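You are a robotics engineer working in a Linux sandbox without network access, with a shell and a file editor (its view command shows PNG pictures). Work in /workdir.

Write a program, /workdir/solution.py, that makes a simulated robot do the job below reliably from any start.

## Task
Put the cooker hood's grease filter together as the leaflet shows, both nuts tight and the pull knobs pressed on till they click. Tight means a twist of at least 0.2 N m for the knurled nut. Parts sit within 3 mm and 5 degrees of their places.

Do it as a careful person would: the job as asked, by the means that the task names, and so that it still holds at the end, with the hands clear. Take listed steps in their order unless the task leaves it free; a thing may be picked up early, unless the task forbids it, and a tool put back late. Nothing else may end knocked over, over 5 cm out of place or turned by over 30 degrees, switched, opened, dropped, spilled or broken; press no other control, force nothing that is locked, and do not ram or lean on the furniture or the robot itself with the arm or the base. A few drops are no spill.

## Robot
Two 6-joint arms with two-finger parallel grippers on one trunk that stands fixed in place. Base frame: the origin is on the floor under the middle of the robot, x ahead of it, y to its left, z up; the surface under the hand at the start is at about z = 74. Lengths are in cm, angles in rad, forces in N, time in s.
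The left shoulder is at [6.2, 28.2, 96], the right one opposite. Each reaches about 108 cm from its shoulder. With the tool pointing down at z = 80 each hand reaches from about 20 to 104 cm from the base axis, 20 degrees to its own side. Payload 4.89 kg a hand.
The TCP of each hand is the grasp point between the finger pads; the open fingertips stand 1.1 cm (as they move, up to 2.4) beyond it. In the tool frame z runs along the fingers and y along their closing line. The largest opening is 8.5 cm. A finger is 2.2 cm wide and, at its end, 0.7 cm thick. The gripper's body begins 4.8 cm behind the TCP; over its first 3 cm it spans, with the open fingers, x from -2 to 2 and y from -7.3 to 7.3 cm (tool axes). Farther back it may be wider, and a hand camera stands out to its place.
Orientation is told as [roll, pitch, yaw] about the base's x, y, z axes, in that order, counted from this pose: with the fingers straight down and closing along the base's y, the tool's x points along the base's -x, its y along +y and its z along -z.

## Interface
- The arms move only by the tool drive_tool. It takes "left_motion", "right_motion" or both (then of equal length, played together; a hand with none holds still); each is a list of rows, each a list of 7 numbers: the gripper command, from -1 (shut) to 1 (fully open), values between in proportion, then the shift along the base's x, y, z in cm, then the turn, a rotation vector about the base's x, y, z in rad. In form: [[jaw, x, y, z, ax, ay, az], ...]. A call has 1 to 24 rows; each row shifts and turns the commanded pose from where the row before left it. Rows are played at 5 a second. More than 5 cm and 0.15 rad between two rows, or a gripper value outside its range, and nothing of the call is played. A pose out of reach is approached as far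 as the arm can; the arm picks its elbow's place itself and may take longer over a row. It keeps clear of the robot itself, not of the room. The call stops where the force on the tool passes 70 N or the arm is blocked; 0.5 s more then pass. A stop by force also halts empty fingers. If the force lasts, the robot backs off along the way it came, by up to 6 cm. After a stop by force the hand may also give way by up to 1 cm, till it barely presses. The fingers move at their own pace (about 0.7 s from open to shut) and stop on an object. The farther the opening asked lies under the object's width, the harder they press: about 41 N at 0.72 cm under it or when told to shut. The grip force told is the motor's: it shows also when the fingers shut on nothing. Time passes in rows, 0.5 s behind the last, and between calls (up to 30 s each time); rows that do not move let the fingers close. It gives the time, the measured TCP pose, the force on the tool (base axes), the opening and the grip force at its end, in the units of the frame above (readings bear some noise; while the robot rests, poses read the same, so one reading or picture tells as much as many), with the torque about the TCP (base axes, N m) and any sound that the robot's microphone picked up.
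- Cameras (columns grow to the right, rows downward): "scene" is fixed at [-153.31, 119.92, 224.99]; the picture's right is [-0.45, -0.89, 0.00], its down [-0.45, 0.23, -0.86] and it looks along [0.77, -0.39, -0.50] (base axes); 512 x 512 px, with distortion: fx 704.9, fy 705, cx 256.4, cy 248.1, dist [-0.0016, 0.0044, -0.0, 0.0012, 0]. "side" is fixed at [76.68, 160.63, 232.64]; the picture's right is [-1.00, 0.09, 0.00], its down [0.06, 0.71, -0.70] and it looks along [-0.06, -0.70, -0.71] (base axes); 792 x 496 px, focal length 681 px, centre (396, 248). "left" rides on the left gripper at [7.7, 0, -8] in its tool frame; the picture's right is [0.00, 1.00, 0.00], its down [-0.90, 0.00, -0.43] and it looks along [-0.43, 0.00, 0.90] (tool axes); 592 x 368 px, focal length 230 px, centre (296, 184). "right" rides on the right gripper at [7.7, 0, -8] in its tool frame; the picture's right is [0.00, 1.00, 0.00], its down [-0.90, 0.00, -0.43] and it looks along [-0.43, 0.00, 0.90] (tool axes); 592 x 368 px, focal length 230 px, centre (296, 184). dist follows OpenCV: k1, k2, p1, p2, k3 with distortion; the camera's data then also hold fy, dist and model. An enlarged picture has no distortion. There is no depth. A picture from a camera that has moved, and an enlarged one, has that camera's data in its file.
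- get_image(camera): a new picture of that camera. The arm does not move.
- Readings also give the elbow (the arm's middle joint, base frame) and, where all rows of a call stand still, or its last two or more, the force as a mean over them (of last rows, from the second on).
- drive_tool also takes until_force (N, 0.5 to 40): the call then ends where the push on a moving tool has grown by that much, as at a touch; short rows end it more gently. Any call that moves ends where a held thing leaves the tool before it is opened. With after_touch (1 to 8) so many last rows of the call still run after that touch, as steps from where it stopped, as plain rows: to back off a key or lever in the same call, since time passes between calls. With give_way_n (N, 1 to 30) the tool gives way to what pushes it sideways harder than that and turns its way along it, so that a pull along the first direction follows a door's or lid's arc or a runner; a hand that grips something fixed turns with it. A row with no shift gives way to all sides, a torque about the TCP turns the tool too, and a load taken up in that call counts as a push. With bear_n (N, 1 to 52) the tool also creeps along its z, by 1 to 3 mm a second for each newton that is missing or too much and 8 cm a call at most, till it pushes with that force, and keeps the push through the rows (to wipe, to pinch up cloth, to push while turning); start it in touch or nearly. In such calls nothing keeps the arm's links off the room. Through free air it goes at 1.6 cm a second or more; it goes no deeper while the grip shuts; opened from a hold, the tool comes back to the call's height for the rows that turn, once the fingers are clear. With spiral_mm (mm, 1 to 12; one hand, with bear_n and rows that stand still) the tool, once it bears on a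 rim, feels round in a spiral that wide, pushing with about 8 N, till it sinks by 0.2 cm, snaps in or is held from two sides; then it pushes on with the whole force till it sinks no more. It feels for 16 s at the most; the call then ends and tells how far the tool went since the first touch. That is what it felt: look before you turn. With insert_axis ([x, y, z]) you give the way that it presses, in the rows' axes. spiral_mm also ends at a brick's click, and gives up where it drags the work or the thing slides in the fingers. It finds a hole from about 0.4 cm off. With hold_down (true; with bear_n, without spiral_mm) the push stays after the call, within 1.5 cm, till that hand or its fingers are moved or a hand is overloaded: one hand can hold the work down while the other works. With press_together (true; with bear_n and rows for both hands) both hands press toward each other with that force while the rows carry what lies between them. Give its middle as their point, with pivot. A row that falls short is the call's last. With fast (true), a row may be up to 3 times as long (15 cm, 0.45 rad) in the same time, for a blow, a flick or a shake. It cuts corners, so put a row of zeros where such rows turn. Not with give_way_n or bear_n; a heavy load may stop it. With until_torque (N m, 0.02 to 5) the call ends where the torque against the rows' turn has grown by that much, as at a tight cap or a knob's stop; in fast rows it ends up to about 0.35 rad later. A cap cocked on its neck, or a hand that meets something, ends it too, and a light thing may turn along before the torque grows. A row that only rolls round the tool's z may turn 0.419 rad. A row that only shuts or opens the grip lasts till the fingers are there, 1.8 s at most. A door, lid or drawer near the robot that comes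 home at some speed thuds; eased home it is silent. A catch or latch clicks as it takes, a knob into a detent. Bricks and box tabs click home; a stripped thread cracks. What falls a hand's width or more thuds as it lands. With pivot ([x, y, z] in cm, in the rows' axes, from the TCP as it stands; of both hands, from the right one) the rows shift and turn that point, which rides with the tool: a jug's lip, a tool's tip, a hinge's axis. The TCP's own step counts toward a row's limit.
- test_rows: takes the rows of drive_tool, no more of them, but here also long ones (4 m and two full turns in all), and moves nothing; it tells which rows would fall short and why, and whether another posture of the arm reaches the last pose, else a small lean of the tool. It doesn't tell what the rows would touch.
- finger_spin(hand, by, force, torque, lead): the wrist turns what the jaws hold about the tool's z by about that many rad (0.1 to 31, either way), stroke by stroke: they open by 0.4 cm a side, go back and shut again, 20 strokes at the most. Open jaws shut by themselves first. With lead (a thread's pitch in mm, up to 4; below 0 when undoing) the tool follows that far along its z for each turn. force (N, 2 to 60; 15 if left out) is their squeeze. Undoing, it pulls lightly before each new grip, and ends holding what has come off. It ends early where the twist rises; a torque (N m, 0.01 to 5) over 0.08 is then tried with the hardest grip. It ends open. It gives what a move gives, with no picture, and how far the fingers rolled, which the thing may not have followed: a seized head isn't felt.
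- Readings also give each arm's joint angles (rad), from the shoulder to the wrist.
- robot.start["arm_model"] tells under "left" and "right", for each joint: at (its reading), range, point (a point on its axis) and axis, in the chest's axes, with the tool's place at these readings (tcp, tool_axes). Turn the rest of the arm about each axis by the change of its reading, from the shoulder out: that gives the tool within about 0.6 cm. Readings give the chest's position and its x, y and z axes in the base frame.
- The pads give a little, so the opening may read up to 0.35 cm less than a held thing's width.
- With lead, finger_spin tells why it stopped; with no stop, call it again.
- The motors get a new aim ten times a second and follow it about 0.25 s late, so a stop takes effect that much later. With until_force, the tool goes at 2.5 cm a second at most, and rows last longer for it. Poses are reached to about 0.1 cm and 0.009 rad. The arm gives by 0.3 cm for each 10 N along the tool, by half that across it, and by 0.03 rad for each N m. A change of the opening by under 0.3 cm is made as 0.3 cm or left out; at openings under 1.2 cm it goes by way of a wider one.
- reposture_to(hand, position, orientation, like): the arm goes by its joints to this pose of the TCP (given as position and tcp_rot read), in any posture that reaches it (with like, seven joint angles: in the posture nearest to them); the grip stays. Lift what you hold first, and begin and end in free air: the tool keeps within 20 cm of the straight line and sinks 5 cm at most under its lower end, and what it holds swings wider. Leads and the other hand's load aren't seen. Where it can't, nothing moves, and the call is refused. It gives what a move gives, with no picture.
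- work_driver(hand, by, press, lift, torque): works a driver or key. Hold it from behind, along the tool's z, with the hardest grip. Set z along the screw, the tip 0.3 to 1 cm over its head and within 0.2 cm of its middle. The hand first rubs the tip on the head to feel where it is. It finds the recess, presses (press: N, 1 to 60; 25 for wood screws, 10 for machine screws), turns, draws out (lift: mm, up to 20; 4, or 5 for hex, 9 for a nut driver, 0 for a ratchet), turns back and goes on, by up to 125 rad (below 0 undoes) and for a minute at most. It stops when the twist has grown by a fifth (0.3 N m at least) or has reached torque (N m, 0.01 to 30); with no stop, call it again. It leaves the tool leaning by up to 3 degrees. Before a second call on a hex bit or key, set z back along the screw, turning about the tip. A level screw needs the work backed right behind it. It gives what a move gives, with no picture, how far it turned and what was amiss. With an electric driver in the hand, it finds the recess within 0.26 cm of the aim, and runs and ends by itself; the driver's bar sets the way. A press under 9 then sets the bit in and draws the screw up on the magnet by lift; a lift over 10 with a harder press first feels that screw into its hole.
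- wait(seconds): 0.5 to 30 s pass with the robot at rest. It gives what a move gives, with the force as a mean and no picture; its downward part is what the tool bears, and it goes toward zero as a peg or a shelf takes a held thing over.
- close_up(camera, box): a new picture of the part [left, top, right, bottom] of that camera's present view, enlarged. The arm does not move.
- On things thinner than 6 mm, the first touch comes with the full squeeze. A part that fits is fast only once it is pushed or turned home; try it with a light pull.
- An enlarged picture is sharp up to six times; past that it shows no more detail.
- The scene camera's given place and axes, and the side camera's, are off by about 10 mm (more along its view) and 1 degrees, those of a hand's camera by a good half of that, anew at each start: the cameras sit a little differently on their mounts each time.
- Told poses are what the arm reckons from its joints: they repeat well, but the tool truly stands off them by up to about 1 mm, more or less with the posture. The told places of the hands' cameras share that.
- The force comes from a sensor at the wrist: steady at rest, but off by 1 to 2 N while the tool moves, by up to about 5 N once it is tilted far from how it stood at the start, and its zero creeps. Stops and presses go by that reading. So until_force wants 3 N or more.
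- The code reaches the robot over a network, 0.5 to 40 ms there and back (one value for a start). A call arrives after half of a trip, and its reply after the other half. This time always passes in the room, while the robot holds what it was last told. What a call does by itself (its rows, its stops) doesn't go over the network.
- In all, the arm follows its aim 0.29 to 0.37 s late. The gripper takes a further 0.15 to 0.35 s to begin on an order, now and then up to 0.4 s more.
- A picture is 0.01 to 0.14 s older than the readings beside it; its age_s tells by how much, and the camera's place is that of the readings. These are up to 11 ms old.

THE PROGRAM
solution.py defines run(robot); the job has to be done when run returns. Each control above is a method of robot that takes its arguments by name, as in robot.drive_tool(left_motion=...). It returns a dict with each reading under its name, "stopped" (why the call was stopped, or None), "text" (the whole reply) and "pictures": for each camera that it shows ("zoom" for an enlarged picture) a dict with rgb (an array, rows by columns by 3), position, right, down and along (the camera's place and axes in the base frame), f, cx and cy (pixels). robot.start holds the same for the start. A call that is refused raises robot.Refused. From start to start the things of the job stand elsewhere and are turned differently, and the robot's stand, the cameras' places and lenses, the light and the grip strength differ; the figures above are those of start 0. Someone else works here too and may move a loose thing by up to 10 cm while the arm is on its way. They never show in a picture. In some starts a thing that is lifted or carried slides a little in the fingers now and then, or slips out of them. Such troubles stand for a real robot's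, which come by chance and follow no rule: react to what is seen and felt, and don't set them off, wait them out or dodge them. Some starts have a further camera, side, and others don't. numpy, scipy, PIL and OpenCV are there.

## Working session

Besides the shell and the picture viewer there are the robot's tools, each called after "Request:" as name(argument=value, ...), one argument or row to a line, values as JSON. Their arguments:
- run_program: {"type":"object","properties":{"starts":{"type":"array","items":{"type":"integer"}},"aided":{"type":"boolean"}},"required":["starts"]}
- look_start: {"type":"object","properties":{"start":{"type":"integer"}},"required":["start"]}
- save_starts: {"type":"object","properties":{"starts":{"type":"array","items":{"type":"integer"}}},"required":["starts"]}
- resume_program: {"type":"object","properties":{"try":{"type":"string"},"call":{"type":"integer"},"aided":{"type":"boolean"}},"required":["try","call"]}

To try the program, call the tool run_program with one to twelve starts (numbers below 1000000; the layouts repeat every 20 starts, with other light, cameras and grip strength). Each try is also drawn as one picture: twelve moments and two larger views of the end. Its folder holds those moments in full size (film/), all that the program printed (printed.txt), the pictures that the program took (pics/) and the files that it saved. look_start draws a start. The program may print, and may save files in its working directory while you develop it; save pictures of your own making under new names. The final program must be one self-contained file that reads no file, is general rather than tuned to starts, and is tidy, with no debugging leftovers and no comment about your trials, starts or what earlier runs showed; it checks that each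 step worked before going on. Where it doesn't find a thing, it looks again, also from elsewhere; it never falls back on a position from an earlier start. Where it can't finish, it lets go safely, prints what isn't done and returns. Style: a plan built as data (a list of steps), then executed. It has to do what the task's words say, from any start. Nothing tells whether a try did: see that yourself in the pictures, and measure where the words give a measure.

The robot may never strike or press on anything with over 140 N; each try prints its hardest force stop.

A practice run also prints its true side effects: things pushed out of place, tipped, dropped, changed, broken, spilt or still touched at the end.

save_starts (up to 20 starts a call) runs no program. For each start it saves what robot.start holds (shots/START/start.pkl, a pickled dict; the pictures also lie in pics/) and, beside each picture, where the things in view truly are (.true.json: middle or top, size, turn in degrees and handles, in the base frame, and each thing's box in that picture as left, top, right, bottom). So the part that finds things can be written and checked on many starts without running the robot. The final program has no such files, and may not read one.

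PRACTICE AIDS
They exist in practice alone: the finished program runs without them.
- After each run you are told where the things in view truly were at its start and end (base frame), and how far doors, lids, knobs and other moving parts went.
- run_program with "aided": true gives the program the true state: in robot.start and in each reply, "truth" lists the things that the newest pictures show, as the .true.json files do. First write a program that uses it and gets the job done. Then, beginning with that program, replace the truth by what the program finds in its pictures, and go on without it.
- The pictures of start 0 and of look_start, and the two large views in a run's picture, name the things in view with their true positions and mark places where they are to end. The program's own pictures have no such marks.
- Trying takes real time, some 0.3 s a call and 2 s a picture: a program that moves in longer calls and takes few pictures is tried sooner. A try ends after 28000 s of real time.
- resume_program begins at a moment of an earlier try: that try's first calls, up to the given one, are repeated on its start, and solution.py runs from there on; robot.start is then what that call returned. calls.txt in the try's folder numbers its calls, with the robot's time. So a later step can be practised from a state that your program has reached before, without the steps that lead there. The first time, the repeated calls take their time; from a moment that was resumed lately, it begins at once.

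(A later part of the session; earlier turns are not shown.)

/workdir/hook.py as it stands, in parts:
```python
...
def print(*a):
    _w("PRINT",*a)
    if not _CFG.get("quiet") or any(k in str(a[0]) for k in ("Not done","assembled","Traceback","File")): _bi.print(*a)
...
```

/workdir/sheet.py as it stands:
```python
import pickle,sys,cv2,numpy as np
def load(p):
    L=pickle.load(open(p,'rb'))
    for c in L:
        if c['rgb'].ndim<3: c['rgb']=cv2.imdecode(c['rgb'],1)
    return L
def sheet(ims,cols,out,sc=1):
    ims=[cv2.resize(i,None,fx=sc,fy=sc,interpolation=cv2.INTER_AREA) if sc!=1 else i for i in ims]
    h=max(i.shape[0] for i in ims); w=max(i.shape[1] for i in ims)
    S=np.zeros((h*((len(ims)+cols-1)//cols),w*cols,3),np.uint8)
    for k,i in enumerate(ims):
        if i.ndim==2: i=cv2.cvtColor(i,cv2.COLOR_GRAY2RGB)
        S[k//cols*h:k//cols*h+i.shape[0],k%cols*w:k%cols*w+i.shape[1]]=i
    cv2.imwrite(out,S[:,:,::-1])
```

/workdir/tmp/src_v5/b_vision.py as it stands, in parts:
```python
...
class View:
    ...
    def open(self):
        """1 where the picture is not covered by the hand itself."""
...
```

Request:
run_program(
  starts=[101,102,103,106,107,109,117,119],
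  aided=false,
)

```text
start 101: the program ran to its end; ended at 1116 s after 524 calls; force stops 0; side effects: none; picture: runs/032_start101/film.png
truly, at the start (base frame, cm): filter frame middle [67.1, 0.1, 76.4], turned -93.0 degrees; grease trough middle [51.4, 20.7, 74.7], turned 80.0 degrees; grease trough middle [65.1, 27.2, 74.7], turned -90.0 degrees; grease trough middle [51.7, 38.3, 74.7], turned 86.0 degrees; grease trough middle [70.6, 20.6, 74.7], turned -87.0 degrees; grease trough middle [70.1, 54.1, 74.7], turned -69.0 degrees; grease trough middle [68.2, 40.5, 74.7], turned 158.0 degrees; baffle middle [46.9, -14.0, 74.7], turned 3.0 degrees; baffle middle [56.2, -27.8, 74.7], turned -92.0 degrees; baffle middle [49.7, -41.9, 74.7], turned 7.0 degrees; baffle middle [71.1, -20.8, 74.7], turned -96.0 degrees; baffle middle [73.2, -34.1, 74.7], turned 130.0 degrees; clamp bar middle [54.3, 1.9, 75.0], turned -91.0 degrees; knurled nut middle [62.5, -34.0, 74.7], turned -80.0 degrees; pull knob middle [80.5, 33.4, 75.4], turned -17.0 degrees; knurled nut middle [54.0, -20.3, 74.7], turned -30.0 degrees
truly, at the end (base frame, cm): filter frame middle [67.1, 0.0, 76.4], turned -93.0 degrees; grease trough middle [67.3, 6.1, 75.1], turned 87.0 degrees; grease trough middle [67.2, 2.1, 75.1], turned -93.0 degrees; grease trough middle [66.8, -6.0, 75.1], turned 87.0 degrees; grease trough middle [67.6, 10.1, 75.1], turned -93.0 degrees; grease trough middle [66.6, -9.9, 75.1], turned -92.0 degrees; grease trough middle [67.0, -1.9, 75.1], turned 87.0 degrees; baffle middle [66.9, -4.0, 75.8], turned 87.0 degrees; baffle middle [67.1, 0.1, 75.8], turned -93.0 degrees; baffle middle [67.4, 8.0, 75.8], turned 88.0 degrees; baffle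 middle [66.7, -7.9, 75.8], turned -93.0 degrees; baffle middle [67.3, 4.0, 75.8], turned 87.0 degrees; clamp bar middle [67.0, 0.0, 77.5], turned -93.0 degrees; knurled nut middle [67.7, 13.5, 78.2], turned 162.0 degrees; pull knob middle [66.7, -6.0, 78.9], turned -19.0 degrees; knurled nut middle [66.5, -13.4, 78.2], turned -34.0 degrees
The filter is assembled.

start 102: the program ran to its end; ended at 1793 s after 1046 calls; force stops 0; side effects: none; picture: runs/032_start102/film.png
truly, at the start (base frame, cm): filter frame middle [69.3, 6.6, 76.4], turned -83.0 degrees; grease trough middle [61.7, 26.8, 74.7], turned -92.0 degrees; grease trough middle [61.0, 32.5, 74.7], turned -90.0 degrees; grease trough middle [58.3, 41.3, 74.7], turned -122.0 degrees; grease trough middle [77.8, 25.7, 74.7], turned -94.0 degrees; grease trough middle [75.8, 39.1, 74.7], turned -137.0 degrees; grease trough middle [80.3, 52.6, 74.7], turned 115.0 degrees; baffle middle [62.9, -13.4, 74.7], turned -85.0 degrees; baffle middle [68.5, -21.4, 74.7], turned -82.0 degrees; baffle middle [63.8, -31.6, 74.7], turned -60.0 degrees; baffle middle [90.0, -11.0, 74.7], turned 176.0 degrees; baffle middle [82.9, -21.4, 74.7], turned -179.0 degrees; clamp bar middle [53.6, 6.1, 75.0], turned 97.0 degrees; knurled nut middle [78.4, -32.6, 74.7], turned 93.0 degrees; pull knob middle [86.2, 16.0, 75.4], turned 83.0 degrees; knurled nut middle [89.0, -25.3, 74.7], turned 153.0 degrees
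truly, at the end (base frame, cm): filter frame middle [69.3, 6.7, 76.4], turned -83.0 degrees; grease trough middle [68.6, 12.7, 75.1], turned -83.0 degrees; grease trough middle [69.1, 8.7, 75.1], turned -83.0 degrees; grease trough middle [70.1, 0.8, 75.1], turned -83.0 degrees; grease trough middle [68.1, 16.6, 75.1], turned -83.0 degrees; grease trough middle [69.5, 4.7, 75.1], turned -83.0 degrees; grease trough middle [70.5, -3.3, 75.1], turned 97.0 degrees; baffle middle [70.3, -1.3, 75.8], turned -83.0 degrees; baffle middle [69.2, 6.7, 75.8], turned -83.0 degrees; baffle middle [68.3, 14.6, 75.8], turned -83.0 degrees; baffle middle [69.8, 2.6, 75.8], turned 97.0 degrees; baffle middle [68.8, 10.7, 75.8], turned -83.0 degrees; clamp bar middle [69.3, 6.6, 77.5], turned 97.0 degrees; knurled nut middle [67.7, 20.1, 78.2], turned -13.0 degrees; pull knob middle [70.0, 0.7, 78.9], turned 90.0 degrees; knurled nut middle [71.0, -6.7, 78.2], turned 124.0 degrees
knob at +6: the fingers did not close on the knob
knob at +6: the fingers met something on the way to the knob
knob at +6: the fingers met something on the way to the knob
knob at +6: the fingers met something on the way to the knob
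knob at +6: the fingers met something on the way to the knob
knob at +6: the fingers met something on the way to the knob
Not done: knob at +6

start 103: the program ran to its end; ended at 1177 s after 548 calls; force stops 0; side effects: none; picture: runs/032_start103/film.png
truly, at the start (base frame, cm): filter frame middle [69.4, -1.7, 76.4], turned -90.0 degrees; grease trough middle [52.9, 18.7, 74.7], turned -83.0 degrees; grease trough middle [55.3, 25.0, 74.7], turned 81.0 degrees; grease trough middle [57.1, 36.8, 74.7], turned -179.0 degrees; grease trough middle [70.1, 19.0, 74.7], turned -85.0 degrees; grease trough middle [95.7, 28.0, 74.7], turned 172.0 degrees; grease trough middle [74.0, 29.4, 74.7], turned 43.0 degrees; baffle middle [61.6, -21.3, 74.7], turned 96.0 degrees; baffle middle [72.8, -39.6, 74.7], turned -133.0 degrees; baffle middle [54.6, -35.2, 74.7], turned -20.0 degrees; baffle middle [69.2, -28.6, 74.7], turned -85.0 degrees; baffle middle [88.3, -40.0, 74.7], turned -173.0 degrees; clamp bar middle [48.8, -2.3, 75.0], turned -93.0 degrees; knurled nut middle [62.5, -38.8, 74.7], turned 175.0 degrees; pull knob middle [75.2, 46.2, 75.4], turned 79.0 degrees; knurled nut middle [81.9, -8.4, 74.7], turned 134.0 degrees
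truly, at the end (base frame, cm): filter frame middle [69.3, -1.9, 76.4], turned -90.0 degrees; grease trough middle [69.3, 4.2, 75.1], turned -90.0 degrees; grease trough middle [69.3, 0.1, 75.1], turned 90.0 degrees; grease trough middle [69.4, -11.9, 75.1], turned -90.0 degrees; grease trough middle [69.3, 8.2, 75.1], turned -90.0 degrees; grease trough middle [69.4, -7.9, 75.1], turned 90.0 degrees; grease trough middle [69.3, -3.8, 75.1], turned 90.0 degrees; baffle middle [69.3, -9.8, 75.8], turned 90.0 degrees; baffle middle [69.2, 2.2, 75.8], turned -90.0 degrees; baffle middle [69.2, -1.9, 75.8], turned -90.0 degrees; baffle middle [69.3, -5.9, 75.8], turned -90.0 degrees; baffle middle [69.2, 6.1, 75.8], turned -90.0 degrees; clamp bar middle [69.2, -1.8, 77.5], turned -90.0 degrees; knurled nut middle [69.2, 11.6, 78.2], turned 61.0 degrees; pull knob middle [69.2, 4.2, 78.9], turned 79.0 degrees; knurled nut middle [69.3, -15.4, 78.2], turned 98.0 degrees
The filter is assembled.

start 106: the program ran to its end; ended at 1187 s after 615 calls; force stops 0; side effects: none; picture: runs/032_start106/film.png
truly, at the start (base frame, cm): filter frame middle [70.6, 5.7, 76.4], turned -93.0 degrees; grease trough middle [66.1, 54.1, 74.7], turned -86.0 degrees; grease trough middle [52.8, 4.4, 74.7], turned 178.0 degrees; grease trough middle [67.8, 37.4, 74.7], turned -66.0 degrees; grease trough middle [85.1, 25.5, 74.7], turned -85.0 degrees; grease trough middle [62.3, 47.4, 74.7], turned 74.0 degrees; grease trough middle [85.3, 44.6, 74.7], turned 104.0 degrees; baffle middle [60.5, -15.7, 74.7], turned -97.0 degrees; baffle middle [69.0, -21.7, 74.7], turned -95.0 degrees; baffle middle [70.9, -33.9, 74.7], turned -160.0 degrees; baffle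 middle [80.5, -14.3, 74.7], turned -82.0 degrees; baffle middle [95.3, -30.1, 74.7], turned -46.0 degrees; clamp bar middle [57.7, 6.0, 75.0], turned -90.0 degrees; knurled nut middle [88.5, -2.4, 74.7], turned -69.0 degrees; pull knob middle [53.8, 25.2, 75.4], turned -65.0 degrees; knurled nut middle [52.9, -31.8, 74.7], turned -14.0 degrees
truly, at the end (base frame, cm): filter frame middle [70.5, 5.8, 76.4], turned -93.0 degrees; grease trough middle [69.9, -4.2, 75.1], turned -93.0 degrees; grease trough middle [71.1, 15.9, 75.1], turned 87.0 degrees; grease trough middle [70.7, 7.8, 75.1], turned -93.0 degrees; grease trough middle [70.9, 11.9, 75.1], turned -93.0 degrees; grease trough middle [70.2, -0.1, 75.1], turned 87.0 degrees; grease trough middle [70.4, 3.9, 75.1], turned 87.0 degrees; baffle middle [70.3, 1.8, 75.8], turned -93.0 degrees; baffle middle [70.5, 5.7, 75.8], turned -93.0 degrees; baffle middle [70.7, 9.8, 75.8], turned -93.0 degrees; baffle middle [70.1, -2.2, 75.8], turned -93.0 degrees; baffle middle [71.0, 13.9, 75.8], turned -93.0 degrees; clamp bar middle [70.5, 5.8, 77.5], turned -93.0 degrees; knurled nut middle [71.3, 19.3, 78.2], turned -96.0 degrees; pull knob middle [70.1, -0.2, 78.9], turned -68.0 degrees; knurled nut middle [69.8, -7.7, 78.2], turned -26.0 degrees
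The filter is assembled.

start 107: the program ran to its end; ended at 1170 s after 556 calls; force stops 0; side effects: none; picture: runs/032_start107/film.png
truly, at the start (base frame, cm): filter frame middle [70.5, 7.6, 76.4], turned -86.0 degrees; grease trough middle [68.7, 31.0, 74.7], turned -84.0 degrees; grease trough middle [61.0, 37.5, 74.7], turned -90.0 degrees; grease trough middle [64.1, 48.1, 74.7], turned 162.0 degrees; grease trough middle [87.6, 15.2, 74.7], turned 10.0 degrees; grease trough middle [84.4, 44.7, 74.7], turned 73.0 degrees; grease trough middle [61.6, 63.0, 74.7], turned -60.0 degrees; baffle middle [60.5, -11.0, 74.7], turned -90.0 degrees; baffle middle [55.9, -24.2, 74.7], turned 165.0 degrees; baffle middle [69.6, -33.9, 74.7], turned 112.0 degrees; baffle middle [91.8, -27.5, 74.7], turned 43.0 degrees; baffle middle [84.8, -16.4, 74.7], turned -89.0 degrees; clamp bar middle [52.8, 13.0, 75.0], turned -94.0 degrees; knurled nut middle [69.5, -20.9, 74.7], turned 97.0 degrees; pull knob middle [96.9, 41.0, 75.4], turned 140.0 degrees; knurled nut middle [83.6, 0.2, 74.7], turned -12.0 degrees
truly, at the end (base frame, cm): filter frame middle [70.5, 7.9, 76.4], turned -85.0 degrees; grease trough middle [70.0, 13.9, 75.1], turned -85.0 degrees; grease trough middle [70.4, 9.9, 75.1], turned -85.0 degrees; grease trough middle [71.0, 1.9, 75.1], turned 94.0 degrees; grease trough middle [69.7, 17.9, 75.1], turned 95.0 degrees; grease trough middle [70.7, 6.0, 75.1], turned 95.0 degrees; grease trough middle [71.3, -2.1, 75.1], turned -85.0 degrees; baffle middle [71.2, -0.1, 75.8], turned -85.0 degrees; baffle middle [70.5, 7.8, 75.8], turned 95.0 degrees; baffle middle [69.8, 15.9, 75.8], turned 95.0 degrees; baffle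 middle [70.1, 11.8, 75.8], turned 95.0 degrees; baffle middle [70.8, 3.9, 75.8], turned -85.0 degrees; clamp bar middle [70.5, 7.9, 77.5], turned -86.0 degrees; knurled nut middle [69.4, 21.3, 78.2], turned -16.0 degrees; pull knob middle [70.9, 1.9, 78.9], turned 145.0 degrees; knurled nut middle [71.6, -5.6, 78.2], turned -28.0 degrees
The filter is assembled.

start 109: the program ran to its end; ended at 1183 s after 553 calls; force stops 0; side effects: none; picture: runs/032_start109/film.png
truly, at the start (base frame, cm): filter frame middle [57.5, 7.6, 76.4], turned -97.0 degrees; grease trough middle [37.9, 15.6, 74.7], turned -11.0 degrees; grease trough middle [52.0, 51.3, 74.7], turned -112.0 degrees; grease trough middle [72.3, 54.4, 74.7], turned 75.0 degrees; grease trough middle [68.6, 26.6, 74.7], turned -93.0 degrees; grease trough middle [53.5, 38.2, 74.7], turned 86.0 degrees; grease trough middle [82.4, 36.1, 74.7], turned 135.0 degrees; baffle middle [73.2, 3.0, 74.7], turned 18.0 degrees; baffle middle [56.9, -23.5, 74.7], turned -72.0 degrees; baffle middle [44.3, -36.9, 74.7], turned 153.0 degrees; baffle middle [60.8, -13.1, 74.7], turned -78.0 degrees; baffle middle [73.6, -36.1, 74.7], turned 2.0 degrees; clamp bar middle [43.3, 11.9, 75.0], turned 89.0 degrees; knurled nut middle [75.5, -24.0, 74.7], turned 89.0 degrees; pull knob middle [63.9, 46.6, 75.4], turned -9.0 degrees; knurled nut middle [41.2, -10.3, 74.7], turned -90.0 degrees
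truly, at the end (base frame, cm): filter frame middle [57.8, 7.9, 76.4], turned -97.0 degrees; grease trough middle [58.9, 17.8, 75.1], turned -97.0 degrees; grease trough middle [57.1, 2.0, 75.1], turned -97.0 degrees; grease trough middle [56.6, -2.0, 75.1], turned 83.0 degrees; grease trough middle [58.5, 13.9, 75.1], turned -97.0 degrees; grease trough middle [58.1, 9.9, 75.1], turned 83.0 degrees; grease trough middle [57.6, 6.0, 75.1], turned 83.0 degrees; baffle middle [56.8, -0.1, 75.8], turned 83.0 degrees; baffle middle [57.8, 7.9, 75.8], turned -97.0 degrees; baffle middle [58.3, 11.8, 75.8], turned 83.0 degrees; baffle middle [57.2, 4.0, 75.8], turned -97.0 degrees; baffle middle [58.7, 15.8, 75.8], turned 83.0 degrees; clamp bar middle [57.7, 7.9, 77.5], turned 83.0 degrees; knurled nut middle [59.4, 21.3, 78.2], turned -33.0 degrees; pull knob middle [58.4, 13.8, 78.9], turned -16.0 degrees; knurled nut middle [56.1, -5.5, 78.2], turned -87.0 degrees
The filter is assembled.

start 117: the program ran to its end; ended at 1535 s after 949 calls; force stops 0; side effects: none; picture: runs/032_start117/film.png
truly, at the start (base frame, cm): filter frame middle [84.5, -6.7, 76.4], turned -82.0 degrees; grease trough middle [66.3, 12.4, 74.7], turned -91.0 degrees; grease trough middle [67.0, 22.7, 74.7], turned -93.0 degrees; grease trough middle [59.3, 36.0, 74.7], turned -2.0 degrees; grease trough middle [70.4, 33.8, 74.7], turned -174.0 degrees; grease trough middle [91.8, 37.5, 74.7], turned -100.0 degrees; grease trough middle [85.6, 20.2, 74.7], turned 141.0 degrees; baffle middle [65.8, -28.0, 74.7], turned -88.0 degrees; baffle middle [68.4, -10.8, 74.7], turned -2.0 degrees; baffle middle [71.5, -53.7, 74.7], turned 122.0 degrees; baffle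 middle [85.2, -26.2, 74.7], turned -83.0 degrees; baffle middle [72.4, -37.0, 74.7], turned -79.0 degrees; clamp bar middle [60.1, -7.7, 75.0], turned -103.0 degrees; knurled nut middle [85.6, -37.7, 74.7], turned 68.0 degrees; pull knob middle [64.8, 37.6, 75.4], turned -138.0 degrees; knurled nut middle [106.7, -31.5, 74.7], turned 150.0 degrees
truly, at the end (base frame, cm): filter frame middle [84.5, -6.5, 76.4], turned -82.0 degrees; grease trough middle [83.1, 3.5, 75.1], turned -82.0 degrees; grease trough middle [84.2, -4.5, 75.1], turned -82.0 degrees; grease trough middle [85.9, -16.4, 75.1], turned -82.0 degrees; grease trough middle [84.8, -8.5, 75.1], turned 98.0 degrees; grease trough middle [85.4, -12.5, 75.1], turned -82.0 degrees; grease trough middle [83.7, -0.6, 75.1], turned 98.0 degrees; baffle middle [84.5, -6.5, 75.8], turned -82.0 degrees; baffle middle [85.6, -14.4, 75.8], turned -82.0 degrees; baffle middle [83.3, 1.4, 75.8], turned 98.0 degrees; baffle middle [85.0, -10.5, 75.8], turned -82.0 degrees; baffle middle [83.9, -2.6, 75.8], turned -82.0 degrees; clamp bar middle [84.4, -6.5, 77.5], turned 98.0 degrees; knurled nut middle [86.3, -19.8, 78.2], turned 6.0 degrees; pull knob middle [83.6, -0.6, 78.9], turned -131.0 degrees; knurled nut middle [82.7, 6.9, 78.2], turned 49.0 degrees
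The filter is assembled.

start 119: the program ran to its end; ended at 1376 s after 656 calls; force stops 0; side effects: none; picture: runs/032_start119/film.png
truly, at the start (base frame, cm): filter frame middle [71.5, 1.2, 76.4], turned -92.0 degrees; grease trough middle [61.0, 19.7, 74.7], turned -89.0 degrees; grease trough middle [62.4, 25.9, 74.7], turned -83.0 degrees; grease trough middle [60.6, 36.5, 74.7], turned -104.0 degrees; grease trough middle [80.8, 24.4, 74.7], turned -67.0 degrees; grease trough middle [85.6, -0.1, 74.7], turned -4.0 degrees; grease trough middle [75.2, 52.0, 74.7], turned -112.0 degrees; baffle middle [61.4, -21.8, 74.7], turned -97.0 degrees; baffle middle [59.0, -28.1, 74.7], turned 98.0 degrees; baffle middle [59.7, -35.0, 74.7], turned -95.0 degrees; baffle middle [89.0, -32.5, 74.7], turned -76.0 degrees; baffle middle [89.8, -24.9, 74.7], turned -88.0 degrees; clamp bar middle [55.0, 0.2, 75.0], turned 70.0 degrees; knurled nut middle [80.1, -47.7, 74.7], turned 141.0 degrees; pull knob middle [74.9, 43.5, 75.4], turned -164.0 degrees; knurled nut middle [74.8, -40.8, 74.7], turned -7.0 degrees
truly, at the end (base frame, cm): filter frame middle [71.7, 1.3, 76.4], turned -92.0 degrees; grease trough middle [72.0, 7.3, 75.1], turned -92.0 degrees; grease trough middle [71.8, 3.2, 75.1], turned -92.0 degrees; grease trough middle [71.5, -4.7, 75.1], turned -92.0 degrees; grease trough middle [71.7, -0.7, 75.1], turned -92.0 degrees; grease trough middle [72.1, 11.3, 75.1], turned -92.0 degrees; grease trough middle [71.4, -8.8, 75.1], turned -92.0 degrees; baffle middle [71.4, -6.7, 75.8], turned -92.0 degrees; baffle middle [71.7, 1.3, 75.8], turned 88.0 degrees; baffle middle [71.9, 9.2, 75.8], turned -92.0 degrees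; baffle middle [71.8, 5.3, 75.8], turned -92.0 degrees; baffle middle [71.5, -2.7, 75.8], turned -92.0 degrees; clamp bar middle [71.7, 1.3, 77.5], turned 88.0 degrees; knurled nut middle [72.2, 14.8, 78.2], turned 25.0 degrees; pull knob middle [71.9, 7.3, 78.9], turned -166.0 degrees; knurled nut middle [71.3, -12.2, 78.2], turned -8.0 degrees
trough at +2: the trough is not where it was
The filter is assembled.
```

```bash
cd /workdir; ls runs/032_start102 runs/032_start102/film; ls runs/032_start102/pics | tail -150 | tr '\n' ' '; cat lg.sh; wc -l runs/032_start102/calls.txt
```

```text
runs/032_start102:
calls.txt
film
film.png
pics
printed.txt
solution.py

runs/032_start102/film:
00_0s.png
01_39s.png
02_120s.png
03_171s.png
04_240s.png
05_336s.png
06_520s.png
07_885s.png
08_1114s.png
09_1302s.png
10_1600s.png
11_1793s.png
751_right.json 751_right.png 755_left.json 755_left.png 758_left.json 758_left.png 761_left.json 761_left.png 764_left.json 764_left.png 767_left.json 767_left.png 771_right.json 771_right.png 774_right.json 774_right.png 777_right.json 777_right.png 780_right.json 780_right.png 783_right.json 783_right.png 786_right.json 786_right.png 790_right.json 790_right.png 791_zoom.json 791_zoom.png 794_right.json 794_right.png 795_zoom.json 795_zoom.png 801_right.json 801_right.png 802_zoom.json 802_zoom.png 805_right.json 805_right.png 806_zoom.json 806_zoom.png 809_right.json 809_right.png 810_zoom.json 810_zoom.png 813_right.json 813_right.png 814_zoom.json 814_zoom.png 831_left.json 831_left.png 834_left.json 834_left.png 837_left.json 837_left.png 841_right.json 841_right.png 844_right.json 844_right.png 847_right.json 847_right.png 852_left.json 852_left.png 855_left.json 855_left.png 858_left.json 858_left.png 861_left.json 861_left.png 864_left.json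 864_left.png 868_right.json 868_right.png 871_right.json 871_right.png 874_right.json 874_right.png 877_right.json 877_right.png 880_right.json 880_right.png 882_right.json 882_right.png 886_right.json 886_right.png 887_zoom.json 887_zoom.png 890_right.json 890_right.png 891_zoom.json 891_zoom.png 897_right.json 897_right.png 898_zoom.json 898_zoom.png 902_right.json 902_right.png 903_zoom.json 903_zoom.png 906_right.json 906_right.png 907_zoom.json 907_zoom.png 910_right.json 910_right.png 911_zoom.json 911_zoom.png 931_left.json 931_left.png 934_left.json 934_left.png 937_left.json 937_left.png 941_right.json 941_right.png 944_right.json 944_right.png 947_right.json 947_right.png 951_left.json 951_left.png 954_left.json 954_left.png 957_left.json 957_left.png 960_left.json 960_left.png 963_left.json 963_left.png 967_right.json 967_right.png 970_right.json 970_right.png 973_right.json 973_right.png 976_right.json 976_right.png 980_right.json 980_right.png 982_right.json 982_right.png 988_right.json 988_right.png 989_zoom.json 989_zoom.png 995_right.json 995_right.png 996_zoom.json 996_zoom.png 999_right.json 999_right.png #!/bin/bash
# lg.sh run start : cleaned log
grep -v " test " runs/$1_start$2/dev.txt | sed -E "s/\{'head pan, tilt': \[[^]]*\]\}//; s/stopped in row ([0-9]+) \([a-z ]*\): the force.*/STOP\1/; s/; the commanded.*//; s/play<//"
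1046 runs/032_start102/calls.txt
```

View /workdir/runs/032_start102/film.png

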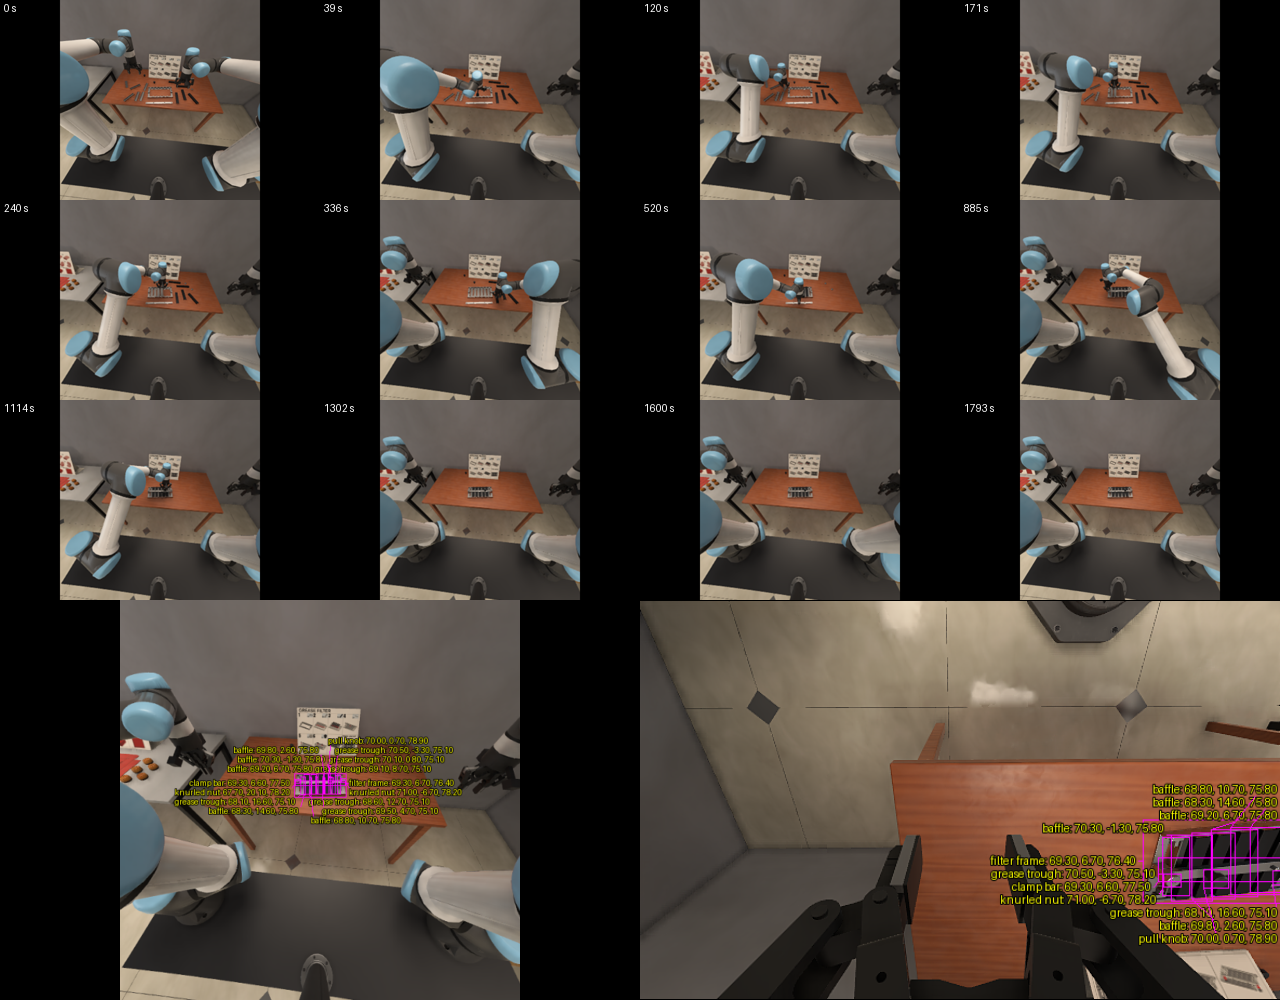

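```bash
cd /workdir; cat runs/032_start102/printed.txt; sed -n 470,640p runs/032_start102/calls.txt | cut -c1-230
```

```text
knob at +6: the fingers did not close on the knob
knob at +6: the fingers met something on the way to the knob
knob at +6: the fingers met something on the way to the knob
knob at +6: the fingers met something on the way to the knob
knob at +6: the fingers met something on the way to the knob
knob at +6: the fingers met something on the way to the knob
Not done: knob at +6
470 1080.5 s close_up
471 1083.4 s drive_tool
472 1086.3 s drive_tool
473 1086.3 s test_rows
474 1088.7 s drive_tool
475 1093.8 s drive_tool
476 1093.8 s get_image
477 1095.0 s drive_tool
478 1097.9 s drive_tool
479 1098.0 s get_image
480 1098.0 s close_up
481 1099.2 s drive_tool
482 1101.5 s drive_tool
483 1105.0 s drive_tool
484 1105.1 s get_image
485 1105.1 s close_up
486 1107.4 s drive_tool
487 1107.4 s get_image
488 1107.5 s close_up
489 1108.7 s drive_tool
490 1111.9 s drive_tool
491 1114.4 s drive_tool
492 1116.5 s drive_tool
493 1118.8 s drive_tool
494 1120.4 s drive_tool
495 1125.1 s drive_tool
496 1127.2 s drive_tool
497 1128.9 s drive_tool
498 1129.0 s test_rows
499 1129.0 s test_rows
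500 1129.1 s test_rows
501 1129.1 s test_rows
502 1129.2 s test_rows
503 1129.2 s test_rows
504 1129.3 s test_rows
505 1129.3 s test_rows
506 1129.4 s test_rows
507 1132.3 s drive_tool
508 1135.6 s drive_tool
509 1135.7 s test_rows
510 1135.7 s test_rows
511 1135.7 s test_rows
512 1135.8 s test_rows
513 1135.8 s test_rows
514 1135.9 s test_rows
515 1135.9 s test_rows
516 1136.0 s test_rows
517 1136.0 s test_rows
518 1136.5 s test_rows
519 1136.6 s test_rows
520 1136.6 s test_rows
521 1136.7 s test_rows
522 1139.2 s drive_tool
523 1144.5 s drive_tool
524 1148.1 s drive_tool
525 1150.4 s drive_tool
526 1152.5 s drive_tool
527 1154.2 s drive_tool
528 1157.2 s drive_tool
529 1157.2 s test_rows
530 1160.3 s drive_tool
531 1160.3 s get_image
532 1160.4 s test_rows
533 1162.3 s drive_tool
534 1162.4 s get_image
535 1162.4 s test_rows
536 1164.1 s drive_tool
537 1164.2 s get_image
538 1167.3 s drive_tool
539 1167.3 s test_rows
540 1169.3 s drive_tool
541 1169.3 s get_image
542 1169.3 s test_rows
543 1171.3 s drive_tool
544 1171.3 s get_image
545 1171.3 s test_rows
546 1173.3 s drive_tool
547 1173.3 s get_image
548 1176.4 s drive_tool
549 1176.5 s test_rows
550 1179.6 s drive_tool
551 1179.6 s get_image
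552 1179.7 s test_rows
553 1181.8 s drive_tool
554 1181.8 s get_image
555 1181.9 s test_rows
556 1183.8 s drive_tool
557 1183.8 s get_image
558 1183.9 s test_rows
559 1187.0 s drive_tool
560 1187.1 s get_image
561 1187.1 s test_rows
562 1189.4 s drive_tool
563 1189.5 s get_image
564 1190.8 s drive_tool
565 1190.8 s test_rows
566 1193.9 s drive_tool
567 1194.0 s get_image
568 1194.0 s test_rows
569 1196.0 s drive_tool
570 1196.0 s get_image
571 1196.0 s test_rows
572 1198.0 s drive_tool
573 1198.0 s get_image
574 1198.0 s test_rows
575 1201.2 s drive_tool
576 1201.2 s get_image
577 1201.3 s test_rows
578 1203.6 s drive_tool
579 1203.6 s get_image
580 1235.3 s drive_tool
581 1235.4 s get_image
582 1235.4 s test_rows
583 1235.5 s test_rows
584 1241.0 s drive_tool
585 1241.0 s get_image
586 1241.1 s close_up
587 1241.1 s test_rows
588 1244.9 s drive_tool
589 1244.9 s get_image
590 1245.0 s close_up
591 1245.0 s test_rows
592 1245.0 s test_rows
593 1245.1 s test_rows
594 1245.1 s test_rows
595 1247.6 s drive_tool
596 1247.7 s get_image
597 1247.7 s close_up
598 1247.8 s test_rows
599 1250.7 s drive_tool
600 1250.7 s get_image
601 1250.8 s close_up
602 1250.8 s test_rows
603 1253.7 s drive_tool
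604 1253.8 s get_image
605 1253.8 s close_up
606 1253.9 s test_rows
607 1256.2 s drive_tool
608 1256.2 s get_image
609 1256.3 s close_up
610 1268.4 s test_rows
611 1268.4 s test_rows
612 1268.5 s test_rows
613 1268.5 s test_rows
614 1268.5 s test_rows
615 1268.6 s test_rows
616 1268.6 s test_rows
617 1268.7 s test_rows
618 1268.7 s test_rows
619 1268.8 s test_rows
620 1268.8 s test_rows
621 1268.9 s test_rows
622 1268.9 s test_rows
623 1269.0 s test_rows
624 1269.0 s test_rows
625 1269.1 s test_rows
626 1269.1 s test_rows
627 1269.2 s test_rows
628 1269.2 s test_rows
629 1269.3 s test_rows
630 1269.3 s test_rows
631 1269.4 s test_rows
632 1269.4 s test_rows
633 1269.5 s test_rows
634 1269.5 s test_rows
635 1269.6 s test_rows
636 1269.6 s test_rows
637 1269.7 s test_rows
638 1269.7 s test_rows
639 1269.8 s test_rows
640 1269.8 s test_rows
```

```bash
cd /workdir; cat mont.py; cat hook.py; cat devlib.py; ls runs/032_start102/pics | grep png | sort -n | awk -F_ '$1>470 && $1<700' | tr '\n' ' '
```

```text
import sys, cv2, numpy as np, glob
# usage: mont.py out cols scale flip files...
out,cols,scale,flip=sys.argv[1],int(sys.argv[2]),float(sys.argv[3]),int(sys.argv[4])
ims=[]
for f in sys.argv[5:]:
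    a=cv2.imread(f)
    if flip: a=a[::-1,::-1].copy()
    if ims and a.shape!=ims[0].shape: a=cv2.resize(a,ims[0].shape[1::-1])
    cv2.putText(a,f.split('/')[-1][:-4],(3,14),0,0.45,(0,255,255),1)
    ims.append(a)
while len(ims)%cols: ims.append(np.zeros_like(ims[0]))
m=np.vstack([np.hstack(ims[i:i+cols]) for i in range(0,len(ims),cols)])
if scale!=1: m=cv2.resize(m,None,fx=scale,fy=scale,interpolation=cv2.INTER_CUBIC if scale>1 else cv2.INTER_AREA)
cv2.imwrite(out,m)


# ======== DEV HOOK ========
import pickle as _pk, traceback as _tb, sys as _sys, time as _time, builtins as _bi, resource as _res
_CFG=__CFG__
_LOG=[]; _F=open("dev.txt","w"); _N=[0]; _JOB=[]
def _w(*a): _F.write(" ".join(str(x) for x in a)+"\n"); _F.flush()
def _r(a,n=2): return np.round(np.asarray(a,float),n).tolist()
def print(*a):
    _w("PRINT",*a)
    if not _CFG.get("quiet") or any(k in str(a[0]) for k in ("Not done","assembled","Traceback","File")): _bi.print(*a)
class _Rec:
    def __init__(s,robot):
        s._r=robot; s.start=robot.start; s.Refused=robot.Refused; _LOG.append(("start",{},s._pack(robot.start)))
        s._rng=np.random.default_rng(int(robot.start["pictures"]["scene"]["rgb"].sum()) if "scene" in robot.start.get("pictures",{}) else int(robot.start["t"]*10)); s._drop=None; s._last=-9; s._count=0
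    def _pack(s,r):
        r=dict(r); P={}
        for k,c in r.get("pictures",{}).items():
            if k not in("scene","side"):
                cv2.imwrite("p%d.png"%len(_LOG),c["rgb"][...,::-1]); P[k]=dict(c,rgb=None)
        r["pictures"]=P; return r
    def _inject(s,k,who):
        """dev only: let go of a carried part to practise the recovery"""
        h="left" if "left_motion" in k else "right"; hand=_JOB[0].hands[h=="right"]; rows=k[h+"_motion"]
        if "close_on" in who:
            s._drop=None; p=_CFG.get("drop",0); step=len(_JOB[0].done)
            if "pick" in who and s._last!=step and s._rng.random()<(p[_JOB[0].plan[step].kind.name] if isinstance(p,dict) else p):
                s._drop=s._rng.choice([0,1,2,3,4],p=_CFG.get("modes",[.35,.25,.15,.1,.15])); s._seen=0
        if s._drop is None or not hand.holding or "insert" not in who: return None
        mode=s._drop; s._seen+=1
        if mode in(0,1,4) and s._seen==1: at=int(s._rng.integers(2,max(3,len(rows)-2))) if mode!=1 else len(rows)-1
        elif mode==2 and s._seen==2: at=int(s._rng.integers(0,len(rows)))
        elif mode==3 and "feel" in who: at=0
        else: return None
        s._drop=None; s._last=len(_JOB[0].done); jaw=(hand.gap+1.2)/4.25-1
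        new=[list(r) for r in rows[:at+3]]
        for r in new[at:]: r[0]=jaw
        if mode==4:
            ax=np.zeros(3); ax[int(s._rng.integers(2)) if hand.holding.round else 0]=s._rng.choice([-1,1])*0.14; ax=(hand.pose[:3,:3]@ax).tolist()
            up=[[-1,0,0,2.5,*ax]]+[[-1,0,0,0,*ax]]*int(s._rng.integers(2,6))
            s._r.drive_tool(**{h+"_motion":[list(r) for r in rows[:at]]}); new=up+[[jaw,0,0,0,0,0,0]]*4
        s._r.drive_tool(**{h+"_motion":new[:24]})
        r=dict(s._r.drive_tool(**{h+"_motion":[[jaw,0,0,1.5,0,0,0]]*2+[[-1,0,0,0,0,0,0]]*4})); r["stopped"]="INJECTED the held thing left the tool"
        _w("DROP mode",mode,"row",at,"of",len(rows)); return r
    def __getattr__(s,name):
        def call(**k):
            f=_sys._getframe(1); who=[]
            while f and len(who)<7: who.append(f.f_code.co_name); f=f.f_back
            r=(name=="drive_tool" and _JOB and s._inject(k,who)) or getattr(s._r,name)(**k)
            _LOG.append((name,k,s._pack(r))); _N[0]=len(_LOG)-1
            for c in r.get("pictures",{}).values(): c["id"]=_N[0]
            h=k.get("hand") or ("left" if "left_motion" in k else "right")
            if name=="test_rows": _w(_N[0],"test",h,r["text"][:90])
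            elif name not in("get_image","close_up"):
                extra={a:b for a,b in r.items() if not a.startswith(("left","right","chest","stopped","head")) and a not in("text","pictures","truth","t","stopped")}
                _w(_N[0],"t=%.0f"%r["t"],"<".join(who[1:5]),h[0],_r(r[h+"_position"]),_r(r[h+"_tcp_rot"],3),"gap",r[h+"_finger_gap"],"F",r[h+"_ft_force"],"M",r[h+"_moment"],(r["stopped"] or "")[:110],extra or "","")
            return r
        return call
_View=View
class View(_View):
    def __init__(s,p,*a): _View.__init__(s,p,*a); s.id=p.get("id")
_KINDS={k.name:k for k in list(globals().values()) if isinstance(k,Kind)}
_nm=lambda sh:[k.name for k in _KINDS.values() if k.shape is sh][0]
_vs=lambda views:[(v.id,v.camera,v.hand,v.gap) for v in views]
_fit=fit; _FITS=[]; _STRAYS=[]
def fit(views,shape,start,spans,slack=(0,)*6,blockers=()):
    at,sup=_fit(views,shape,start,spans,slack,blockers); who=_sys._getframe(1).f_code.co_name
    if who not in("find","guesses"):
        _FITS.append((who,_nm(shape),_vs(views),start,at,sup,spans,slack,[(_nm(a),b) for a,b in blockers]))
        _w("   fit#%d"%(len(_FITS)-1),who,_nm(shape),"sup %.2f"%sup,"d",_r(numbers(inverse(start)@at),3),"at",_r(numbers(at),3))
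    return at,sup
def _wrap(name):
    orig=getattr(Stray,name)
    def new(s,*a):
        t=_time.process_time(); s.results=[]; r=orig(s,*a); _STRAYS.append((name,s.kind.name,_vs(s.views),[(_nm(x),b) for x,b in s.known],a,r))
        _w("STRAY#%d"%(len(_STRAYS)-1),name,s.kind.name,len(s.views),"views %.0fs"%(_time.process_time()-t),None if r is None else _r(numbers(r)),"at",_r(a[0],1),[_r(x[:2],3) for x in sorted(s.results,key=lambda g:-g[0]*g[1])[:6:2]])
        _save(); return r
    setattr(Stray,name,new)
_wrap("pinpoint")
_gs=Stray.guesses
def _guesses(s,c): g=list(_gs(s,c)); s.results+=g; return g
Stray.guesses=_guesses
_cal=calibrate
def calibrate(*a):
    r=_cal(*a); _w("CAL",_r(numbers(r[0]),3),_r(numbers(r[1]),3),r[2]); return r
_find=find
def find(v,k,*a):
    r=_find(v,k,*a); _w("FIND",k.name,[_r(numbers(x)[[0,1,5]]) for x in r]); return r
_perform=Job.perform; _init=Job.__init__
def _dump(job,step): _w("STEP",step.name,"call",_N[0],"mem",_res.getrusage(0).ru_maxrss//1000,"cpu %.0f"%_time.process_time()); return _perform(job,step)
def _new(job,*a): _init(job,*a); _JOB.append(job)
Job.perform=_dump; Job.__init__=_new
def _save(): _pk.dump((_LOG,_FITS,_STRAYS),open("rec.pkl","wb"))
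def _tumble(job,kind,a,b,axis):
    part=min((at for k,at in job.loose if k is kind),key=lambda at:at[0,3]); hand=job.nearest_hands(part)[0]; job.use(hand)
    for hgt,turn in itertools.product((0.7,1.0,1.3),np.arange(-3,4)*0.5 if kind.round else (0,np.pi)):
        x,y,z,_,_,yaw=numbers(part); p=pose(x,y,hand.table,yaw=turn+(0 if kind.round else yaw))
        g=p@pose(0,0,kind.middle[2]+hgt,0,a if axis==1 else 0)@pose(z=fingertip(kind.width)-1.1)
        op=abs(numbers(g)[5])<1.7 and job.opening(hand,part,g,kind.width)
        if op and hand.reaches(raised(g,7),g): break
    else: return _w("PRINT no tumble grip")
    hand.open_to(op); job.travel(hand,g@pose(z=4)); hand.feel(g,stride=0.3); job.close_on(hand,kind,part,inverse(g)@p,kind.width); hand.move(raised(hand.pose,3),stride=0.6)
    lean=pose(pitch=b) if axis==1 else pose(roll=b); st=lean@hand.grip
    low=min(lowest(kind.shape,st),hand_lowest(lean,kind.width+2)); st=pose(*-placed(st,kind.middle)[:2],0.4-low)@st
    for at,_ in itertools.islice(job.spots(hand,st),300):
        t=at@inverse(hand.grip)
        if hand.reaches(raised(t,7),t): job.travel(hand,t); job.release(hand,1.5); return
    _w("PRINT no tumble spot")
def _scenario(robot):
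    global ATTEMPTS; ATTEMPTS=2
    job=Job(robot,make_plan()); persist(robot,"survey",job.survey,job.let_go)
    def tidy():
        for _ in range(6):
            askew=[(k,at) for k,at in job.loose if not job.lies_ready(k,at)]
            if not askew:
                if job.missing(): raise Trouble("missing")
                return
            job.put_right(*askew[0])
        raise Trouble("still askew")
    for name,*what in _CFG["scenario"]:
        kind=_KINDS[name]; _w("STEP",name,what,_N[0])
        try:
            if what[0]=="drag":
                part=min((at for k,at in job.loose if k is kind),key=lambda at:at[0,3]); _w("PRINT from",_r(numbers(part))); _w("PRINT to",_r(job.drag(kind,part)))
            else: _tumble(job,kind,*what)
        except Trouble as t: _w("PRINT",t)
        job.tries=0; job.take_stock(); ok=persist(robot,name,tidy,job.take_stock); print(name,what,ok,job.tries)
        if not ok: break
    job.withdraw()
_plain=run
def _nuttest(robot):
    _plain(robot); job=_JOB[0]
    def truth(hand,at,name="knurled nut"):
        t=robot.get_image(camera=hand.name).get("truth") or []
        return min(((np.hypot(*(x["centre"][:2]-at[:2,3])),x["yaw"],x["foot_top_z"]) for x in t if x["name"]==name),default=(0,0,0))[1:]
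    _bi.print([(round(r["fingers rolled"],1),k["torque"],(r["stopped"] or "")[-12:]) for n,k,r in _LOG if n=="finger_spin"])
    for step in job.plan[12:14]:
        at=job.frame@step.seat; hand=job.regrip(step,at); out=[truth(hand,at),truth(hand,at,"clamp bar")]
        for tq in (.25,.25,-.2,-.25,-.3):
            hand.call("finger_spin",hand=hand.name,by=1.0*np.sign(tq),lead=1.0*np.sign(tq),torque=abs(tq)); out.append((tq,hand.reading["fingers rolled"],truth(hand,at)[0]))
        job.release(hand,1.0); _bi.print(out)
    job.withdraw()
_run=_scenario if "scenario" in _CFG else _nuttest if "nuttest" in _CFG else run
def run(robot):
    try: _run(_Rec(robot))
    except Exception: print(_tb.format_exc()[-1200:])
    finally: _save()
import pickle,sys,cv2,numpy as np,glob,time
from sheet import load,sheet
import types
M=types.ModuleType('M'); sys.modules['M']=M
exec(compile(''.join(open(f).read() for f in sorted(glob.glob('/workdir/src/[a-z]_*.py'))),'main','exec'),M.__dict__)
from M import *
np.set_printoptions(precision=3,suppress=True,linewidth=160)
def mkview(c,corr=np.eye(4)): return View(c,corr,pose(*c['tcp'],*c['rot']),c['gap'])
NAMES={'filter frame':FRAME,'grease trough':TROUGH,'baffle':BAFFLE,'clamp bar':BAR,'knurled nut':NUT,'pull knob':KNOB}
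def truth(things):
    out=[]
    for t in things:
        k=NAMES.get(t['name'])
        if k: out.append((k,pose(*t['centre'][:2],74,yaw=np.radians(t['yaw']+(0 if k is BAR else 90)))))
    return out
def draw(view,items,sc=1,blockers=(),mask=True):
    im=cv2.resize(view.rgb.astype(np.uint8),None,fx=sc,fy=sc,interpolation=cv2.INTER_CUBIC)
    if mask:
        m=cv2.resize(view.open,None,fx=sc,fy=sc,interpolation=cv2.INTER_NEAREST); e=m-cv2.erode(m,np.ones((3,3))); im[e>0]=(0,128,255)
    for shape,at,*col in items:
        P=placed(at,shape.points); ok=np.ones(len(P),bool)
        for o,w in [(shape,at)]+[b for b in blockers if b[1] is not at]:
            ok&=~o.hides(placed(inverse(w),P),placed(inverse(w),view.camera[:3,3]))
        for u,v in ((view.project(P[ok])[0]+0.5)*sc).astype(int):
            if 0<=u<im.shape[1] and 0<=v<im.shape[0]: im[v,u]=col[0] if col else (0,255,0)
    return im
STARTS=(2,3,6,7,9,12,14,15,17,18)
def data(s): return load(f'runs/007_start{s}/log.pkl'),truth(pickle.load(open(f'runs/007_start{s}/things.pkl','rb')))
487_right.png 488_zoom.png 492_right.png 495_right.png 496_zoom.png 515_right.png 516_zoom.png 518_right.png 519_zoom.png 525_left.png 528_left.png 529_zoom.png 533_left.png 534_zoom.png 536_left.png 537_zoom.png 581_left.png 584_left.png 587_left.png 591_right.png 594_right.png 598_right.png 602_left.png 605_left.png 608_left.png 611_left.png 614_left.png 618_right.png 621_right.png 624_right.png 627_right.png 630_right.png 633_right.png 637_right.png 638_zoom.png 641_right.png 642_zoom.png 648_right.png 649_zoom.png 652_right.png 653_zoom.png 656_right.png 657_zoom.png 660_right.png 661_zoom.png 
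```

```bash
cd /workdir; P=runs/032_start102/pics; python3 mont.py tmp/m.png 3 1 1 $P/637_right.png $P/638_zoom.png $P/641_right.png $P/642_zoom.png $P/649_zoom.png $P/653_zoom.png $P/657_zoom.png $P/661_zoom.png $P/633_right.png; cat $P/637_right.json; ls $P | grep png | sort -n | head -30 | tr '\n' ' '; sed -n 640,760p runs/032_start102/calls.txt | awk '{print $4}' | uniq -c | tr '\n' ' '; python3 -c "
import json,glob
for f in sorted(glob.glob('shots/2/**/*.true.json',recursive=True)):
    d=json.load(open(f)); 
    for t in (d if isinstance(d,list) else d.get('things',[])):
        if 'knob' in t['name'] or 'leaf' in t['name']: print(f,t)
"
```

```text
{"position": [92.34, -29.9, 93.67], "right": [-0.932, 0.3627, -0.0005], "down": [0.2386, 0.6139, 0.7525], "along": [0.2732, 0.7011, -0.6586], "f": 229.9, "cx": 296.0, "cy": 184.0, "age_s": 0.017}000_left.png 000_right.png 000_scene.png 006_left.png 009_left.png 012_left.png 017_right.png 020_right.png 024_right.png 028_left.png 032_left.png 033_zoom.png 036_left.png 037_zoom.png 040_left.png 041_zoom.png 045_left.png 046_zoom.png 049_left.png 050_zoom.png 054_left.png 055_zoom.png 061_right.png 064_right.png 065_zoom.png 069_right.png 070_zoom.png 073_right.png 074_zoom.png 077_right.png      32 test_rows       8 drive_tool       1 test_rows       1 drive_tool       1 get_image       1 test_rows       1 drive_tool       1 get_image       1 test_rows       1 drive_tool       1 get_image       1 drive_tool       1 test_rows       1 drive_tool       1 get_image       1 test_rows       1 drive_tool       1 get_image       1 test_rows       1 drive_tool       1 get_image       1 drive_tool       1 test_rows       1 drive_tool       1 get_image       1 test_rows       1 drive_tool       1 get_image       1 test_rows       1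 drive_tool       1 get_image       1 test_rows       1 drive_tool       1 get_image       1 test_rows       1 drive_tool       1 get_image       1 drive_tool       1 test_rows       1 drive_tool       1 get_image       1 test_rows       1 drive_tool       1 get_image       1 test_rows       1 drive_tool       1 get_image       1 test_rows       1 drive_tool       1 get_image       1 test_rows       1 drive_tool       1 get_image       1 drive_tool       1 get_image       2 test_rows       1 drive_tool       1 get_image       1 close_up       1 test_rows       1 drive_tool       1 get_image       1 close_up       4 test_rows       1 drive_tool       1 get_image       1 close_up       1 test_rows       1 drive_tool       1 get_image       1 close_up       1 test_rows       1 drive_tool       1 get_image       1 close_up       1 test_rows       1 drive_tool       1 get_image       1 close_up shots/2/pics/000_left.true.json {'name': 'pull knob', 'centre': [86.2, 16.0, 75.4], 'size': [2.8, 2.8, 2.8], 'yaw': 83.0, 'tilt': 0, 'foot_top_z': [74.0, 76.8], 'box': [171, 232, 189, 249]}
shots/2/pics/000_right.true.json {'name': 'pull knob', 'centre': [86.2, 16.0, 75.4], 'size': [2.8, 2.8, 2.8], 'yaw': 83.0, 'tilt': 0, 'foot_top_z': [74.0, 76.8], 'box': [451, 262, 469, 279]}
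shots/2/pics/000_scene.true.json {'name': 'pull knob', 'centre': [86.2, 16.0, 75.4], 'size': [2.8, 2.8, 2.8], 'yaw': 83.0, 'tilt': 0, 'foot_top_z': [74.0, 76.8], 'box': [237, 219, 242, 224]}
```

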